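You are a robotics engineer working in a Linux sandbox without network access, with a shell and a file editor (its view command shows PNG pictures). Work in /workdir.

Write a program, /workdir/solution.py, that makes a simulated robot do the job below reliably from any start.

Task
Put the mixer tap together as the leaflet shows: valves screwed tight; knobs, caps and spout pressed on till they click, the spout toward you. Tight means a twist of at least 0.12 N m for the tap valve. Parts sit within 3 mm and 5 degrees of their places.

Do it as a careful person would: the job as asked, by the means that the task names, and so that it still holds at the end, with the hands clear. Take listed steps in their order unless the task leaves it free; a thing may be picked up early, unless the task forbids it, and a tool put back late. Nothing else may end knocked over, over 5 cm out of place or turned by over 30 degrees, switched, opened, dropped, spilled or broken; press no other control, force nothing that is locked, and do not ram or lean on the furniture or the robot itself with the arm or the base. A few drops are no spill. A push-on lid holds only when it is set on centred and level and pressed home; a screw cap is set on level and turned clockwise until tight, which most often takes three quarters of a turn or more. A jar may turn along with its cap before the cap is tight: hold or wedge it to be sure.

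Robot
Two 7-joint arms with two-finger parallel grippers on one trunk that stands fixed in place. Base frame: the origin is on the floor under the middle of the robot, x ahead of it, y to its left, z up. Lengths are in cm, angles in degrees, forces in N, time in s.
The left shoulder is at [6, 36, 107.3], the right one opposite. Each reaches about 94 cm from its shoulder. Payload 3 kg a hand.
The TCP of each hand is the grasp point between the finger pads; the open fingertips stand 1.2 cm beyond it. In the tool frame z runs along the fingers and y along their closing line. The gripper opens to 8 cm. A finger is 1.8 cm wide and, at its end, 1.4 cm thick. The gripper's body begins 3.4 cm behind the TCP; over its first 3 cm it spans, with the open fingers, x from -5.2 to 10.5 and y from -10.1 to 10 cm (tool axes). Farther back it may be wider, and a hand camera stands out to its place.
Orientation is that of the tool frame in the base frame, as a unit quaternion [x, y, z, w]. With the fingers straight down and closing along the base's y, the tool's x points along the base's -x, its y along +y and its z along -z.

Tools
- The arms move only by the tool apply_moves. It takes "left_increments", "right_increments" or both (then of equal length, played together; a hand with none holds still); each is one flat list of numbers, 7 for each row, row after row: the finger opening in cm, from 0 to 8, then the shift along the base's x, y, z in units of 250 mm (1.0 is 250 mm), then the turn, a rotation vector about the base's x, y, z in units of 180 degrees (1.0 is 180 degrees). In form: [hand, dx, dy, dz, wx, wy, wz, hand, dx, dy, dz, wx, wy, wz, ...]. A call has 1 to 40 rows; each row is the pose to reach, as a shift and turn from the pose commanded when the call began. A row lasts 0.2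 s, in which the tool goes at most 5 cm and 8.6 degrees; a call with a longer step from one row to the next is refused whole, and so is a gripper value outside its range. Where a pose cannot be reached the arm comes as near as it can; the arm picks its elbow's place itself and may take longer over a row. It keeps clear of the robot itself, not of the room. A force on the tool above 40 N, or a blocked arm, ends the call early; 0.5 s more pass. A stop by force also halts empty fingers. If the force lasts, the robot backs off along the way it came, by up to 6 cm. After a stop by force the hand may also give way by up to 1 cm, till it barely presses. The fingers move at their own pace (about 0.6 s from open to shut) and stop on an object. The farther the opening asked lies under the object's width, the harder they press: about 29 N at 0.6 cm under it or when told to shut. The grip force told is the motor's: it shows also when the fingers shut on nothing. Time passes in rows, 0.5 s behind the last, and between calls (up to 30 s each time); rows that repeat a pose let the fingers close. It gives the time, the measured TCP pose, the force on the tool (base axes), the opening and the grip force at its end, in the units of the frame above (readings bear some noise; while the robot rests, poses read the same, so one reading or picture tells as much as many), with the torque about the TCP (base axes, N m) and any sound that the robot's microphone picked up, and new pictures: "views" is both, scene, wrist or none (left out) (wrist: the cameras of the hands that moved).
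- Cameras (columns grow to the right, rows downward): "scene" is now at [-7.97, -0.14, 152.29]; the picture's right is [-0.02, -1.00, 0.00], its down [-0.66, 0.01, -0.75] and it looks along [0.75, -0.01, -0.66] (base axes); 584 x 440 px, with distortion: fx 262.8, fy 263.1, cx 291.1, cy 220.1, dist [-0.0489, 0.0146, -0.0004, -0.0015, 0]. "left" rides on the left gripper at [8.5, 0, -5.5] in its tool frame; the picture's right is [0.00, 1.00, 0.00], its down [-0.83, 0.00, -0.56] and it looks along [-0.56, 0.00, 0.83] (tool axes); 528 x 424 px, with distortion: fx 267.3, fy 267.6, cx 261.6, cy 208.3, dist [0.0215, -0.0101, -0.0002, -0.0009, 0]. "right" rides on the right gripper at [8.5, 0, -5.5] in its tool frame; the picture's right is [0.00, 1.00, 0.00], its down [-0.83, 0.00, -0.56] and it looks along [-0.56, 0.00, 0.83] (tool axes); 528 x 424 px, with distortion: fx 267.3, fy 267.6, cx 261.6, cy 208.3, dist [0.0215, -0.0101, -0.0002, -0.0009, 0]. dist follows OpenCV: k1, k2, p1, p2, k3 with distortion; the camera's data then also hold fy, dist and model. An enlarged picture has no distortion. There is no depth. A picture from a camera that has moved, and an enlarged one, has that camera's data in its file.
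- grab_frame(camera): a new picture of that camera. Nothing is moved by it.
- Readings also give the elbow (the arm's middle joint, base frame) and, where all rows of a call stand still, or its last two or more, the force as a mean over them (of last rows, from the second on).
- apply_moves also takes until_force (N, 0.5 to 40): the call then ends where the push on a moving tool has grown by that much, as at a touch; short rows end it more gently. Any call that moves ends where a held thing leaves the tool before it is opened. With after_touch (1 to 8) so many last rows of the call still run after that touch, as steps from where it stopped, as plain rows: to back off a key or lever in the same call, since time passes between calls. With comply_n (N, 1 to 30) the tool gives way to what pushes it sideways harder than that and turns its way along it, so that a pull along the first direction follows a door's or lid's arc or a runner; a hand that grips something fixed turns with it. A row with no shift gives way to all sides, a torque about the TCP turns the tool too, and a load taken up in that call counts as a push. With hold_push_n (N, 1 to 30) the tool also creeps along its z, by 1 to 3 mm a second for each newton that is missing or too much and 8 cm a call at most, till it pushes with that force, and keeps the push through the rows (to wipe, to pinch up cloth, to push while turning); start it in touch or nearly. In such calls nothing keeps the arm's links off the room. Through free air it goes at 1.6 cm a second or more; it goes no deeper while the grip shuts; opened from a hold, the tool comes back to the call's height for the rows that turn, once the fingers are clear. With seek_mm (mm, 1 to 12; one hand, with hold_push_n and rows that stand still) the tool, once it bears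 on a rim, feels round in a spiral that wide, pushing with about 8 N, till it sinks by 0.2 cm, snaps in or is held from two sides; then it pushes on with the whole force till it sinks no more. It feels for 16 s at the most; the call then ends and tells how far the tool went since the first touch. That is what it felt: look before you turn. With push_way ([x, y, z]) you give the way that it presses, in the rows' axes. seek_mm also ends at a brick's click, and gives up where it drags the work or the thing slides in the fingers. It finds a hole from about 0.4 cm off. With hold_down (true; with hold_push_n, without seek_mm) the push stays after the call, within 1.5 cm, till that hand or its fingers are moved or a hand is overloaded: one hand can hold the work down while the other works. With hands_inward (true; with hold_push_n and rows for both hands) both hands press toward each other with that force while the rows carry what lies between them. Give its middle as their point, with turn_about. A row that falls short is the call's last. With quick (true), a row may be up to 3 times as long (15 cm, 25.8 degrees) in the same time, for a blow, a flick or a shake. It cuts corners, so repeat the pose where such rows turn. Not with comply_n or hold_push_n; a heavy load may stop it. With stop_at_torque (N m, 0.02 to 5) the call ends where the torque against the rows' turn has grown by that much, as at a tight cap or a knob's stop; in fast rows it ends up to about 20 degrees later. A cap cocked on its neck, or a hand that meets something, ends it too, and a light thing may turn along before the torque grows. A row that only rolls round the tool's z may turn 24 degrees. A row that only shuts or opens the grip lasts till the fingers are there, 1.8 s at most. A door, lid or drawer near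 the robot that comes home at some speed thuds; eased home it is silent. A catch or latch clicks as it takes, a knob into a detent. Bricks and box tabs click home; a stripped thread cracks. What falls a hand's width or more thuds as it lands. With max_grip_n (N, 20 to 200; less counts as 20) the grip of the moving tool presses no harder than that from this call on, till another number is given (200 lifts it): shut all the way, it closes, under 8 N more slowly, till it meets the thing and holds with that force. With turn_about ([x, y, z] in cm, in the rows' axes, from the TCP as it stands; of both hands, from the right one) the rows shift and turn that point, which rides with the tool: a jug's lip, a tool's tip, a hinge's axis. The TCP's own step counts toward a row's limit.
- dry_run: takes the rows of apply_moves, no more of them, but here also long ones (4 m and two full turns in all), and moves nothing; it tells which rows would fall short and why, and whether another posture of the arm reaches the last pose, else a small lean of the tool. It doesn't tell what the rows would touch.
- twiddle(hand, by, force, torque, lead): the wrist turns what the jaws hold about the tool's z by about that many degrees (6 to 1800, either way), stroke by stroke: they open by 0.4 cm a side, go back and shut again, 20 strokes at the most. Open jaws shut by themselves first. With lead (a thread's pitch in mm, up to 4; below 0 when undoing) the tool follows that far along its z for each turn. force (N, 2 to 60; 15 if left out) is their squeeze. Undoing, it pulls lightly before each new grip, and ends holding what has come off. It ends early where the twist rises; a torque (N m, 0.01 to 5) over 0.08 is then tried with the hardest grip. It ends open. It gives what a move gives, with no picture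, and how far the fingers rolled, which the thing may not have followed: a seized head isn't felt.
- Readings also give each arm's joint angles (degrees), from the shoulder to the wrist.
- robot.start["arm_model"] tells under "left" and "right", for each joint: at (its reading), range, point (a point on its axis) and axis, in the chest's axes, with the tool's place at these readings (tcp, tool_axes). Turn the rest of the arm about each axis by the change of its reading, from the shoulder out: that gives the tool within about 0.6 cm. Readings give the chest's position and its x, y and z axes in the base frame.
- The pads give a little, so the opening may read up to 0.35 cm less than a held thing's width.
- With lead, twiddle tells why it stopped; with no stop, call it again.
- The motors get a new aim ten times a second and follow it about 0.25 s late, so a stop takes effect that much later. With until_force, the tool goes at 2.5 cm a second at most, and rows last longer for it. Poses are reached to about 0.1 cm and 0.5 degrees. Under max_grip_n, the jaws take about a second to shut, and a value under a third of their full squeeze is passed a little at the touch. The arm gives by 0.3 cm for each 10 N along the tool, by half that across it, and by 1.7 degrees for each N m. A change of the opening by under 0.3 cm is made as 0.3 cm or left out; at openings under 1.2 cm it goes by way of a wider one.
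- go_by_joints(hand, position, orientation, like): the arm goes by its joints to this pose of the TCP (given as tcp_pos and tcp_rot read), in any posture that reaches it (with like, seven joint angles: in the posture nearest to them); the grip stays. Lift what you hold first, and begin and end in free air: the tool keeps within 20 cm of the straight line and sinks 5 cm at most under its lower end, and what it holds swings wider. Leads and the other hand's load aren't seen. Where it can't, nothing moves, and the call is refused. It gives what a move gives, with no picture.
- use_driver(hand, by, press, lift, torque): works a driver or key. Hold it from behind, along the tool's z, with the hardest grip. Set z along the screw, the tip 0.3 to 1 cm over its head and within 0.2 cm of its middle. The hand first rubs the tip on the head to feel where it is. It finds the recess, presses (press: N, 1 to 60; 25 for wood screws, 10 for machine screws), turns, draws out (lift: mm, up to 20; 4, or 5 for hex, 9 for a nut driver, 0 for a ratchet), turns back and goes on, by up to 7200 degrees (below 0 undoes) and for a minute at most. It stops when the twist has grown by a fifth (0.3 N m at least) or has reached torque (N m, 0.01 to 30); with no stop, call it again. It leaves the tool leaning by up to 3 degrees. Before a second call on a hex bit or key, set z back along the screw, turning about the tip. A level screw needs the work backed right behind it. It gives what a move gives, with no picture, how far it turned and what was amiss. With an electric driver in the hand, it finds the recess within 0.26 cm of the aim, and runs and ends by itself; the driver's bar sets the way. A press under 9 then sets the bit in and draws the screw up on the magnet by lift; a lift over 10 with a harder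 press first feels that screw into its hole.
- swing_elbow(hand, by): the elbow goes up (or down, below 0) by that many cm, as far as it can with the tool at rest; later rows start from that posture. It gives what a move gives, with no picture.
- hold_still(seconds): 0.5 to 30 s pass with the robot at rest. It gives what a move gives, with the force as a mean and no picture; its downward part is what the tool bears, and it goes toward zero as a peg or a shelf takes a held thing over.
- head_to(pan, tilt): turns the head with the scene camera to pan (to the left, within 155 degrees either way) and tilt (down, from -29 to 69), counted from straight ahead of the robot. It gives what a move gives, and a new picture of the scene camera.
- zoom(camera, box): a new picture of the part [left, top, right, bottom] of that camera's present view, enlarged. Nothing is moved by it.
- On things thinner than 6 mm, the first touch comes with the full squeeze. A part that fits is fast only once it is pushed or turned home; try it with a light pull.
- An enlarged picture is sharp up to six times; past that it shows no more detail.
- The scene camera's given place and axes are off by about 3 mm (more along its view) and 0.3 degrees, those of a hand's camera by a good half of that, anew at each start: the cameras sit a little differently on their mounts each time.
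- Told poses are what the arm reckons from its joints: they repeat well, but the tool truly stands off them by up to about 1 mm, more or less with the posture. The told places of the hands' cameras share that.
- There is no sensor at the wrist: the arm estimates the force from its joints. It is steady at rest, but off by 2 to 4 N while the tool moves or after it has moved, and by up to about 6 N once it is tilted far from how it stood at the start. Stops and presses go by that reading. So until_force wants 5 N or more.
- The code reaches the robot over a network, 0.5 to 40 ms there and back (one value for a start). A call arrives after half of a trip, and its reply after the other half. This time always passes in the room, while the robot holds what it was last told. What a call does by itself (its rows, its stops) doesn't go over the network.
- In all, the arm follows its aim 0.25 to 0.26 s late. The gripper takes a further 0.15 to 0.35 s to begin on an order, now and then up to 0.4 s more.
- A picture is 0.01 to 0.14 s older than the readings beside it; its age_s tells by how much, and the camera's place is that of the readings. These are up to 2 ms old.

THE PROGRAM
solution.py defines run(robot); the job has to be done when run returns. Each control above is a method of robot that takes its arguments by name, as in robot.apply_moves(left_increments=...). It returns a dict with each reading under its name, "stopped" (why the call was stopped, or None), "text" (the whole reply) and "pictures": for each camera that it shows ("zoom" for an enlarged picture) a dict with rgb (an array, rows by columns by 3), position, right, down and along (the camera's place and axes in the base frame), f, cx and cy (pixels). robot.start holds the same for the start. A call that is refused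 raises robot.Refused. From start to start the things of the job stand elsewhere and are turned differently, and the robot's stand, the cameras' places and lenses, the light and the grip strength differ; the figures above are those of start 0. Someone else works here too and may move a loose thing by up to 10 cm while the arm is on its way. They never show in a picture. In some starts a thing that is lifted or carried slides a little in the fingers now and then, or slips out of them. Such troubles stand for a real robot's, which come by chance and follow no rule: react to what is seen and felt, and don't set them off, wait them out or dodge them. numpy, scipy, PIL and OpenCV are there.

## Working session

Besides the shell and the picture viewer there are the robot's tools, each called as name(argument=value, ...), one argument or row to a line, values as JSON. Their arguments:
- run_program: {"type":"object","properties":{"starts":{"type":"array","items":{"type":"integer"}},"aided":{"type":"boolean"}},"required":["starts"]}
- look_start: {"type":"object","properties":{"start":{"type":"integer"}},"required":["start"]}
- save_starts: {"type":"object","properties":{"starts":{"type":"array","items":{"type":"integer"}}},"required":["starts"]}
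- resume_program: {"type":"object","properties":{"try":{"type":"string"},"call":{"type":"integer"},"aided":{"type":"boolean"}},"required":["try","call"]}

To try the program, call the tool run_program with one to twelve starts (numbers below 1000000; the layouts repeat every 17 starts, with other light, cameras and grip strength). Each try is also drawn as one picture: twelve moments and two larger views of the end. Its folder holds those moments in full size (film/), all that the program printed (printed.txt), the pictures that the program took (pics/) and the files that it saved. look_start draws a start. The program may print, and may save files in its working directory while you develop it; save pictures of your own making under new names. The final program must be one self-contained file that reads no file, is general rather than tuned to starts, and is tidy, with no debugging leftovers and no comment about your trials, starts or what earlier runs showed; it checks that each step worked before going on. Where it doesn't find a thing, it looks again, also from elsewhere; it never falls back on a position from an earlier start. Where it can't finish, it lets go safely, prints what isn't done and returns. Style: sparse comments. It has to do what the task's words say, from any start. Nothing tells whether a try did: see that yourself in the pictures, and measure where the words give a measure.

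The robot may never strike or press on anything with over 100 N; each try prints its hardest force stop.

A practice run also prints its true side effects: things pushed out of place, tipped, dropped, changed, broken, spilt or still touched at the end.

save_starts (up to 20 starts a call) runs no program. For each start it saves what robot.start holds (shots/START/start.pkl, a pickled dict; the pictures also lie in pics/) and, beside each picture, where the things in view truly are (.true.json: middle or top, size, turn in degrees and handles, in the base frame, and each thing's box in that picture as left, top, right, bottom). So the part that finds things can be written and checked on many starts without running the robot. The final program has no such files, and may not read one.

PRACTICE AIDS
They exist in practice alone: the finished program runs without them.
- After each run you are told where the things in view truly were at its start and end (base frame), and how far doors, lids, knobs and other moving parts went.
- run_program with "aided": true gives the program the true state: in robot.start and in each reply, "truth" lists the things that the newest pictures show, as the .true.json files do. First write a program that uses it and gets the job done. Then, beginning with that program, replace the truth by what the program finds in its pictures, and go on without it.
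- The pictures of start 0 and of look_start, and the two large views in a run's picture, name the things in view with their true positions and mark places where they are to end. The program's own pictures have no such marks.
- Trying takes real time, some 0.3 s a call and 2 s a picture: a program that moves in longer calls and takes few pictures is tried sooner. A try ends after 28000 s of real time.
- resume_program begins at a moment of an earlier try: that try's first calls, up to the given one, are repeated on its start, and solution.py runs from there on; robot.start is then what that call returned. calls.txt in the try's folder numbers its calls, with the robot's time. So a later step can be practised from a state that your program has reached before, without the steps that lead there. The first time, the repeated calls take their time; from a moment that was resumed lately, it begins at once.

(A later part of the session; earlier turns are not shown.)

run_program(
  starts=[43,34,36,39,35,40],
  aided=true,
)

```text
start 43: the program crashed; ended at 16 s after 9 calls; force stops 0; side effects: none; picture: runs/040_start43/film.png
truly, at the start (base frame, cm): valve seal middle [71.8, -36.2, 76.4], turned 177.0 degrees; valve seal middle [76.8, -36.4, 76.4], turned 177.0 degrees; spout ring middle [81.8, -36.7, 76.4], turned 177.0 degrees; spout collar middle [60.1, -20.3, 74.6], turned 59.0 degrees; flow insert middle [63.4, -13.4, 74.8], turned -61.0 degrees; washer jumper middle [59.2, 4.9, 75.4], turned 29.0 degrees; valve shroud middle [75.4, 15.9, 76.1], turned -143.0 degrees; washer jumper middle [61.0, -35.9, 75.4], turned 126.0 degrees; valve shroud middle [83.8, -21.3, 76.1], turned -160.0 degrees; tap valve middle [64.1, 24.0, 75.1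], turned -35.0 degrees; tap knob middle [86.3, -4.1, 75.5], turned 67.0 degrees; red index cap middle [60.0, 16.2, 74.8], turned -169.0 degrees; tap valve middle [69.1, 1.1, 75.3], turned 32.0 degrees; tap knob middle [67.4, 16.9, 75.5], turned 72.0 degrees; blue index cap middle [64.6, -7.0, 74.8], turned 86.0 degrees; swan-neck spout middle [91.1, -37.1, 83.1], turned 87.0 degrees
truly, at the end (base frame, cm): valve seal middle [71.8, -36.2, 76.4], turned 177.0 degrees; valve seal middle [76.8, -36.4, 76.4], turned 177.0 degrees; spout ring middle [81.8, -36.7, 76.4], turned 177.0 degrees; spout collar middle [60.1, -20.3, 74.6], turned 59.0 degrees; flow insert middle [63.4, -13.4, 74.8], turned -61.0 degrees; washer jumper middle [59.2, 4.9, 75.4], turned 29.0 degrees; valve shroud middle [75.4, 15.9, 76.1], turned -143.0 degrees; washer jumper middle [61.0, -35.9, 75.4], turned 126.0 degrees; valve shroud middle [83.8, -21.3, 76.1], turned -160.0 degrees; tap valve middle [64.1, 24.0, 75.1], turned -35.0 degrees; tap knob middle [86.3, -4.1, 75.5], turned 67.0 degrees; red index cap middle [60.0, 16.2, 74.8], turned -169.0 degrees; tap valve middle [69.1, 1.1, 75.3], turned 32.0 degrees; tap knob middle [67.4, 16.9, 75.5], turned 72.0 degrees; blue index cap middle [64.6, -7.0, 74.8], turned 86.0 degrees; swan-neck spout middle [91.1, -37.1, 83.1], turned 87.0 degrees
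Traceback (most recent call last):
  File "solution.py", line 2596, in run
    hand.play([tool + h * Z for h in (2, 2, 1, .5, .25, .1, 0, 0)]); z = hand.pose.p[2] - 77.4; lat = (hand.pose.p - c) @ side
    ~~~~~~~~~^^^^^^^^^^^^^^^^^^^^^^^^^^^^^^^^^^^^^^^^^^^^^^^^^^^^^^
  File "solution.py", line 1093, in play
    reply = self.call("apply_moves", **{f"{self.name}_increments": [float(v) for r in rows for v in r]},
  File "solution.py", line 1071, in call
    reply = getattr(self.robot, control)(**arguments)
Refused: row 1 steps farther than a row can; nothing moved

start 34: the program crashed; ended at 17 s after 10 calls; force stops 0; side effects: none; picture: runs/040_start34/film.png
truly, at the start (base frame, cm): valve seal middle [70.4, -23.0, 76.4], turned 173.0 degrees; valve seal middle [75.4, -23.6, 76.4], turned 173.0 degrees; spout ring middle [80.4, -24.3, 76.4], turned 173.0 degrees; spout collar middle [64.7, 3.6, 74.6], turned 126.0 degrees; flow insert middle [58.4, -8.1, 74.8], turned 17.0 degrees; washer jumper middle [63.8, 12.3, 75.4], turned 37.0 degrees; valve shroud middle [85.7, 23.3, 76.1], turned 55.0 degrees; washer jumper middle [81.6, -10.1, 75.4], turned 25.0 degrees; valve shroud middle [86.2, 4.7, 76.1], turned 147.0 degrees; tap valve middle [64.1, -5.1, 75.1], turned 39.0 degrees; tap knob middle [72.8, 27.4, 75.5], turned 81.0 degrees; red index cap middle [90.0, 29.8, 74.8], turned 1.0 degrees; tap valve middle [69.9, -4.2, 75.1], turned -83.0 degrees; tap knob middle [64.4, 23.3, 75.5], turned -144.0 degrees; blue index cap middle [69.7, -11.2, 74.8], turned -70.0 degrees; swan-neck spout middle [89.6, -25.5, 83.1], turned 83.0 degrees
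truly, at the end (base frame, cm): valve seal middle [70.4, -23.0, 76.4], turned 173.0 degrees; valve seal middle [75.4, -23.6, 76.4], turned 173.0 degrees; spout ring middle [80.4, -24.3, 76.4], turned 173.0 degrees; spout collar middle [64.7, 3.6, 74.6], turned 126.0 degrees; flow insert middle [58.4, -8.1, 74.8], turned 17.0 degrees; washer jumper middle [63.8, 12.3, 75.4], turned 37.0 degrees; valve shroud middle [85.7, 23.3, 76.1], turned 55.0 degrees; washer jumper middle [81.6, -10.1, 75.4], turned 25.0 degrees; valve shroud middle [86.2, 4.7, 76.1], turned 147.0 degrees; tap valve middle [64.1, -5.1, 75.1], turned 39.0 degrees; tap knob middle [72.8, 27.4, 75.5], turned 81.0 degrees; red index cap middle [90.0, 29.8, 74.8], turned 1.0 degrees; tap valve middle [69.9, -4.2, 75.1], turned -83.0 degrees; tap knob middle [64.4, 23.3, 75.5], turned -144.0 degrees; blue index cap middle [69.7, -11.2, 74.8], turned -70.0 degrees; swan-neck spout middle [89.6, -25.5, 83.1], turned 83.0 degrees
Traceback (most recent call last):
  File "solution.py", line 2596, in run
    hand.play([tool + h * Z for h in (2, 2, 1, .5, .25, .1, 0, 0)]); z = hand.pose.p[2] - 77.4; lat = (hand.pose.p - c) @ side
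    ~~~~~~~~~^^^^^^^^^^^^^^^^^^^^^^^^^^^^^^^^^^^^^^^^^^^^^^^^^^^^^^
  File "solution.py", line 1093, in play
    reply = self.call("apply_moves", **{f"{self.name}_increments": [float(v) for r in rows for v in r]},
  File "solution.py", line 1071, in call
    reply = getattr(self.robot, control)(**arguments)
Refused: row 1 steps farther than a row can; nothing moved

start 36: the program crashed; ended at 17 s after 11 calls; force stops 0; side effects: none; picture: runs/040_start36/film.png
truly, at the start (base frame, cm): valve seal middle [64.2, -21.8, 76.4], turned -173.0 degrees; valve seal middle [69.1, -21.2, 76.4], turned -173.0 degrees; spout ring middle [74.1, -20.7, 76.4], turned -173.0 degrees; spout collar middle [62.9, 4.1, 74.6], turned 173.0 degrees; flow insert middle [57.4, 9.0, 74.8], turned -22.0 degrees; washer jumper middle [63.1, 20.1, 75.4], turned -178.0 degrees; valve shroud middle [85.4, 24.2, 76.1], turned 155.0 degrees; washer jumper middle [61.4, -9.8, 75.4], turned 179.0 degrees; valve shroud middle [64.7, -4.1, 76.1], turned -80.0 degrees; tap valve middle [66.2, 13.4, 75.1], turned 180.0 degrees; tap knob middle [84.2, 39.4, 75.5], turned 173.0 degrees; red index cap middle [74.1, 29.4, 74.8], turned 27.0 degrees; tap valve middle [73.0, -8.0, 75.1], turned -13.0 degrees; tap knob middle [67.1, 35.4, 75.5], turned -85.0 degrees; blue index cap middle [87.7, -5.4, 74.8], turned -157.0 degrees; swan-neck spout middle [83.3, -19.6, 83.1], turned 97.0 degrees
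truly, at the end (base frame, cm): valve seal middle [64.2, -21.8, 76.4], turned -173.0 degrees; valve seal middle [69.1, -21.2, 76.4], turned -173.0 degrees; spout ring middle [74.1, -20.7, 76.4], turned -173.0 degrees; spout collar middle [62.9, 4.1, 74.6], turned 173.0 degrees; flow insert middle [57.4, 9.0, 74.8], turned -22.0 degrees; washer jumper middle [63.1, 20.1, 75.4], turned -178.0 degrees; valve shroud middle [85.4, 24.2, 76.1], turned 155.0 degrees; washer jumper middle [61.4, -9.8, 75.4], turned 179.0 degrees; valve shroud middle [64.7, -4.1, 76.1], turned -80.0 degrees; tap valve middle [66.2, 13.4, 75.1], turned 180.0 degrees; tap knob middle [84.2, 39.4, 75.5], turned 173.0 degrees; red index cap middle [74.1, 29.4, 74.8], turned 27.0 degrees; tap valve middle [73.0, -8.0, 75.1], turned -13.0 degrees; tap knob middle [67.1, 35.4, 75.5], turned -85.0 degrees; blue index cap middle [87.7, -5.4, 74.8], turned -157.0 degrees; swan-neck spout middle [83.3, -19.6, 83.1], turned 97.0 degrees
Traceback (most recent call last):
  File "solution.py", line 2596, in run
    hand.play([tool + h * Z for h in (2, 2, 1, .5, .25, .1, 0, 0)]); z = hand.pose.p[2] - 77.4; lat = (hand.pose.p - c) @ side
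    ~~~~~~~~~^^^^^^^^^^^^^^^^^^^^^^^^^^^^^^^^^^^^^^^^^^^^^^^^^^^^^^
  File "solution.py", line 1093, in play
    reply = self.call("apply_moves", **{f"{self.name}_increments": [float(v) for r in rows for v in r]},
  File "solution.py", line 1071, in call
    reply = getattr(self.robot, control)(**arguments)
Refused: row 1 steps farther than a row can; nothing moved

start 39: the program crashed; ended at 19 s after 10 calls; force stops 0; side effects: none; picture: runs/040_start39/film.png
truly, at the start (base frame, cm): valve seal middle [72.2, -17.1, 76.4], turned 165.0 degrees; valve seal middle [77.0, -18.4, 76.4], turned 165.0 degrees; spout ring middle [81.8, -19.6, 76.4], turned 165.0 degrees; spout collar middle [66.0, 12.5, 74.6], turned 93.0 degrees; flow insert middle [88.0, 26.0, 74.8], turned 102.0 degrees; washer jumper middle [61.9, -7.9, 75.4], turned -129.0 degrees; valve shroud middle [85.7, 33.6, 76.1], turned 57.0 degrees; washer jumper middle [64.2, -22.4, 75.4], turned 102.0 degrees; valve shroud middle [62.9, -14.2, 76.1], turned -141.0 degrees; tap valve middle [64.7, 33.4, 75.1], turned 57.0 degrees; tap knob middle [83.1, 10.6, 75.5], turned 59.0 degrees; red index cap middle [62.8, 19.4, 74.8], turned -121.0 degrees; tap valve middle [65.7, -2.1, 75.1], turned 102.0 degrees; tap knob middle [58.9, 45.6, 75.5], turned 153.0 degrees; blue index cap middle [61.1, 3.0, 74.8], turned 96.0 degrees; swan-neck spout middle [90.8, -22.0, 83.1], turned 75.0 degrees
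truly, at the end (base frame, cm): valve seal middle [72.2, -17.1, 76.4], turned 165.0 degrees; valve seal middle [77.0, -18.4, 76.4], turned 165.0 degrees; spout ring middle [81.8, -19.6, 76.4], turned 165.0 degrees; spout collar middle [66.0, 12.5, 74.6], turned 93.0 degrees; flow insert middle [88.0, 26.0, 74.8], turned 102.0 degrees; washer jumper middle [61.9, -7.9, 75.4], turned -129.0 degrees; valve shroud middle [85.7, 33.6, 76.1], turned 57.0 degrees; washer jumper middle [64.2, -22.4, 75.4], turned 102.0 degrees; valve shroud middle [62.9, -14.2, 76.1], turned -141.0 degrees; tap valve middle [64.7, 33.4, 75.1], turned 57.0 degrees; tap knob middle [83.1, 10.6, 75.5], turned 59.0 degrees; red index cap middle [62.8, 19.4, 74.8], turned -121.0 degrees; tap valve middle [65.7, -2.1, 75.1], turned 102.0 degrees; tap knob middle [58.9, 45.6, 75.5], turned 153.0 degrees; blue index cap middle [61.1, 3.0, 74.8], turned 96.0 degrees; swan-neck spout middle [90.8, -22.0, 83.1], turned 75.0 degrees
Traceback (most recent call last):
  File "solution.py", line 2596, in run
    hand.play([tool + h * Z for h in (2, 2, 1, .5, .25, .1, 0, 0)]); z = hand.pose.p[2] - 77.4; lat = (hand.pose.p - c) @ side
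    ~~~~~~~~~^^^^^^^^^^^^^^^^^^^^^^^^^^^^^^^^^^^^^^^^^^^^^^^^^^^^^^
  File "solution.py", line 1093, in play
    reply = self.call("apply_moves", **{f"{self.name}_increments": [float(v) for r in rows for v in r]},
  File "solution.py", line 1071, in call
    reply = getattr(self.robot, control)(**arguments)
Refused: row 1 steps farther than a row can; nothing moved

start 35: the program crashed; ended at 17 s after 8 calls; force stops 0; side effects: none; picture: runs/040_start35/film.png
truly, at the start (base frame, cm): valve seal middle [42.0, 0.1, 76.4], turned 130.0 degrees; valve seal middle [45.2, -3.8, 76.4], turned 130.0 degrees; spout ring middle [48.4, -7.6, 76.4], turned 130.0 degrees; spout collar middle [75.6, 37.1, 74.6], turned 81.0 degrees; flow insert middle [59.5, 28.4, 74.8], turned -46.0 degrees; washer jumper middle [48.4, 20.5, 75.4], turned 71.0 degrees; valve shroud middle [81.1, 21.7, 76.1], turned 27.0 degrees; washer jumper middle [45.9, 13.3, 75.4], turned 34.0 degrees; valve shroud middle [62.9, 4.8, 76.1], turned -102.0 degrees; tap valve middle [72.3, 13.2, 75.1], turned 175.0 degrees; tap knob middle [84.4, 30.6, 75.5], turned -158.0 degrees; red index cap middle [81.2, 43.6, 74.8], turned 61.0 degrees; tap valve middle [57.8, 34.7, 75.1], turned 139.0 degrees; tap knob middle [76.2, 51.5, 75.5], turned -109.0 degrees; blue index cap middle [36.2, 7.2, 74.8], turned 101.0 degrees; swan-neck spout middle [54.4, -14.7, 83.1], turned 40.0 degrees
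truly, at the end (base frame, cm): valve seal middle [42.0, 0.1, 76.4], turned 130.0 degrees; valve seal middle [45.2, -3.8, 76.4], turned 130.0 degrees; spout ring middle [48.4, -7.6, 76.4], turned 130.0 degrees; spout collar middle [75.6, 37.1, 74.6], turned 81.0 degrees; flow insert middle [59.5, 28.4, 74.8], turned -46.0 degrees; washer jumper middle [48.4, 20.5, 75.4], turned 71.0 degrees; valve shroud middle [81.1, 21.7, 76.1], turned 27.0 degrees; washer jumper middle [45.9, 13.3, 75.4], turned 34.0 degrees; valve shroud middle [62.9, 4.8, 76.1], turned -102.0 degrees; tap valve middle [72.3, 13.2, 75.1], turned 175.0 degrees; tap knob middle [84.4, 30.6, 75.5], turned -158.0 degrees; red index cap middle [81.2, 43.6, 74.8], turned 61.0 degrees; tap valve middle [57.8, 34.7, 75.1], turned 139.0 degrees; tap knob middle [76.2, 51.5, 75.5], turned -109.0 degrees; blue index cap middle [36.2, 7.2, 74.8], turned 101.0 degrees; swan-neck spout middle [54.4, -14.7, 83.1], turned 40.0 degrees
Traceback (most recent call last):
  File "solution.py", line 2596, in run
    hand.play([tool + h * Z for h in (2, 2, 1, .5, .25, .1, 0, 0)]); z = hand.pose.p[2] - 77.4; lat = (hand.pose.p - c) @ side
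    ~~~~~~~~~^^^^^^^^^^^^^^^^^^^^^^^^^^^^^^^^^^^^^^^^^^^^^^^^^^^^^^
  File "solution.py", line 1093, in play
    reply = self.call("apply_moves", **{f"{self.name}_increments": [float(v) for r in rows for v in r]},
  File "solution.py", line 1071, in call
    reply = getattr(self.robot, control)(**arguments)
Refused: row 1 steps farther than a row can; nothing moved

start 40: the program crashed; ended at 17 s after 11 calls; force stops 0; side effects: none; picture: runs/040_start40/film.png
truly, at the start (base frame, cm): valve seal middle [70.6, -24.1, 76.4], turned 171.0 degrees; valve seal middle [75.5, -24.8, 76.4], turned 171.0 degrees; spout ring middle [80.5, -25.6, 76.4], turned 171.0 degrees; spout collar middle [83.1, -14.3, 74.6], turned 142.0 degrees; flow insert middle [58.9, 46.6, 74.8], turned -135.0 degrees; washer jumper middle [66.7, 15.3, 75.4], turned -30.0 degrees; valve shroud middle [67.0, 25.6, 76.1], turned -11.0 degrees; washer jumper middle [62.5, -4.7, 75.4], turned 142.0 degrees; valve shroud middle [87.6, -5.1, 76.1], turned 109.0 degrees; tap valve middle [83.7, 35.3, 75.1], turned 43.0 degrees; tap knob middle [73.0, 32.6, 75.5], turned 157.0 degrees; red index cap middle [86.6, 22.4, 74.8], turned 174.0 degrees; tap valve middle [62.3, 7.7, 75.1], turned -136.0 degrees; tap knob middle [79.9, 24.2, 75.5], turned 142.0 degrees; blue index cap middle [55.3, -4.7, 74.7], turned -144.0 degrees; swan-neck spout middle [89.6, -27.0, 83.1], turned 81.0 degrees
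truly, at the end (base frame, cm): valve seal middle [70.6, -24.1, 76.4], turned 171.0 degrees; valve seal middle [75.5, -24.8, 76.4], turned 171.0 degrees; spout ring middle [80.5, -25.6, 76.4], turned 171.0 degrees; spout collar middle [83.1, -14.3, 74.6], turned 142.0 degrees; flow insert middle [58.9, 46.6, 74.8], turned -135.0 degrees; washer jumper middle [66.7, 15.3, 75.4], turned -30.0 degrees; valve shroud middle [67.0, 25.6, 76.1], turned -11.0 degrees; washer jumper middle [62.5, -4.7, 75.4], turned 142.0 degrees; valve shroud middle [87.6, -5.1, 76.1], turned 109.0 degrees; tap valve middle [83.7, 35.3, 75.1], turned 43.0 degrees; tap knob middle [73.0, 32.6, 75.5], turned 157.0 degrees; red index cap middle [86.6, 22.4, 74.8], turned 174.0 degrees; tap valve middle [62.3, 7.7, 75.1], turned -136.0 degrees; tap knob middle [79.9, 24.2, 75.5], turned 142.0 degrees; blue index cap middle [55.3, -4.7, 74.7], turned -144.0 degrees; swan-neck spout middle [89.6, -27.0, 83.1], turned 81.0 degrees
Traceback (most recent call last):
  File "solution.py", line 2596, in run
    hand.play([tool + h * Z for h in (2, 2, 1, .5, .25, .1, 0, 0)]); z = hand.pose.p[2] - 77.4; lat = (hand.pose.p - c) @ side
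    ~~~~~~~~~^^^^^^^^^^^^^^^^^^^^^^^^^^^^^^^^^^^^^^^^^^^^^^^^^^^^^^
  File "solution.py", line 1093, in play
    reply = self.call("apply_moves", **{f"{self.name}_increments": [float(v) for r in rows for v in r]},
  File "solution.py", line 1071, in call
    reply = getattr(self.robot, control)(**arguments)
Refused: row 1 steps farther than a row can; nothing moved
```

```bash
cd /workdir && cat x10.py && cat build.sh && wc -l src/*.py
```

```text
def run(robot):
    job = Job(robot); rng = np.random.default_rng(int(abs(robot.start['left_tcp_pos'][1]) * 100))
    job.park(*job.hands)
    hand = job.hands[1]; hand.call('head_to', pan=-15, tilt=48)
    def seals(): return [t for t in hand.readings['truth'] if t['name'] == 'valve seal']
    S = [np.array(t['centre']) for t in seals()]
    along = unit((S[0] - S[1]) * [1, 1, 0]); along *= np.sign(along @ (S[0] * [1, 1, 0] - [0, -36, 0]))
    for home in S:
        rot = turn(Z, bearing(along)) @ DOWN
        def state():
            t = min(seals(), key=lambda t: norm(t['centre'] - home)); return np.array(t['centre']), min(t['tilt'], 180 - t['tilt'])
        hand.grip = 4.32
        relief = Relief(74); relief.add(np.array([t['centre'] + d for t in hand.readings['truth'] if 'spout' in t['name'] and 'swan' in t['name'] for d in grid(5, 5, 0, step=.3) + 9 * Z]))
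        hand.travel(Pose(home + 8 * Z, rot), relief); hand.look(home, 9)
        for n in range(48):
            c, tilt = state()
            if tilt > 8 or abs(c[2] - home[2]) > .2: note('BAD', c - home, tilt); break
            mode = rng.choice(list('ABDE')); side = np.cross(Z, along)
            off = rng.normal(0, [.06, .06]); depth = rng.uniform(-0.25, 0.0); yaw = rng.uniform(-5, 5)
            p = home + along * np.clip((c - home) @ along + off[0], -.8, .8) + side * off[1]; p[2] = 76.2 + depth + 1.2
            tool = Pose(p, turn(Z, yaw) @ rot)
            hand.grip = 4.32
            hand.play([tool + h * Z for h in (2, 2, 1, .5, .25, .1, 0, 0)]); z = hand.pose.p[2] - 77.4; lat = (hand.pose.p - c) @ side
            mid = ''
            if mode == 'B': hand.jaws(0, max_grip_n=20); hand.jaws(0, max_grip_n=200)
            else:
                if mode != 'A': hand.ease({'D': 2.6, 'E': 1.8}[mode]); mid = state()[1]
                hand.jaws(0); hand.jaws(0)
            o = hand.opening; c1, t1 = state()
            hand.line(hand.pose + 1 * Z); c2, t2 = state(); o2 = hand.opening
            note('T', mode, 'z', z, 'lat', lat, 'yaw', yaw, 'open', o, o2, 'mid', mid, 'tilt', t1, t2, 'lift', c2[2] - c1[2], 'along', (c2 - hand.pose.p) @ along, 'dz', c2[2] - hand.pose.p[2] + 1.2)
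            if not 1.15 < o < 1.4:
                v = hand.look(hand.pose.apply(Z), 2.5); note('odd', pics=[(v,)])
            hand.line(hand.pose + (home[2] + .03 - c2[2]) * Z + along * -((c2 - home) @ along) * .7)
            for op in (2.2, 2.8, 3.7): hand.jaws(op)
            hand.grip = 4.32; hand.line(hand.pose + 2 * Z)
        hand.line(hand.pose + 8 * Z)
#!/bin/bash
# build.sh [extra files]: solution.py = src + extra
cd /workdir; for f in src/*.py "$@"; do cat $f; echo; echo; done > solution.py; python -c "import ast;ast.parse(open('/workdir/solution.py').read())"
    48 src/00_head.py
    26 src/05_dev.py
   157 src/10_view.py
   215 src/20_solid.py
    45 src/22_fit.py
   119 src/25_parts.py
   136 src/27_find.py
   112 src/30_arm.py
   125 src/35_room.py
   291 src/40_hand.py
   119 src/50_grips.py
   166 src/60_bench.py
   195 src/70_plan.py
   203 src/75_scout.py
   234 src/80_job.py
   183 src/85_fitter.py
   165 src/90_job.py
  2539 total
```

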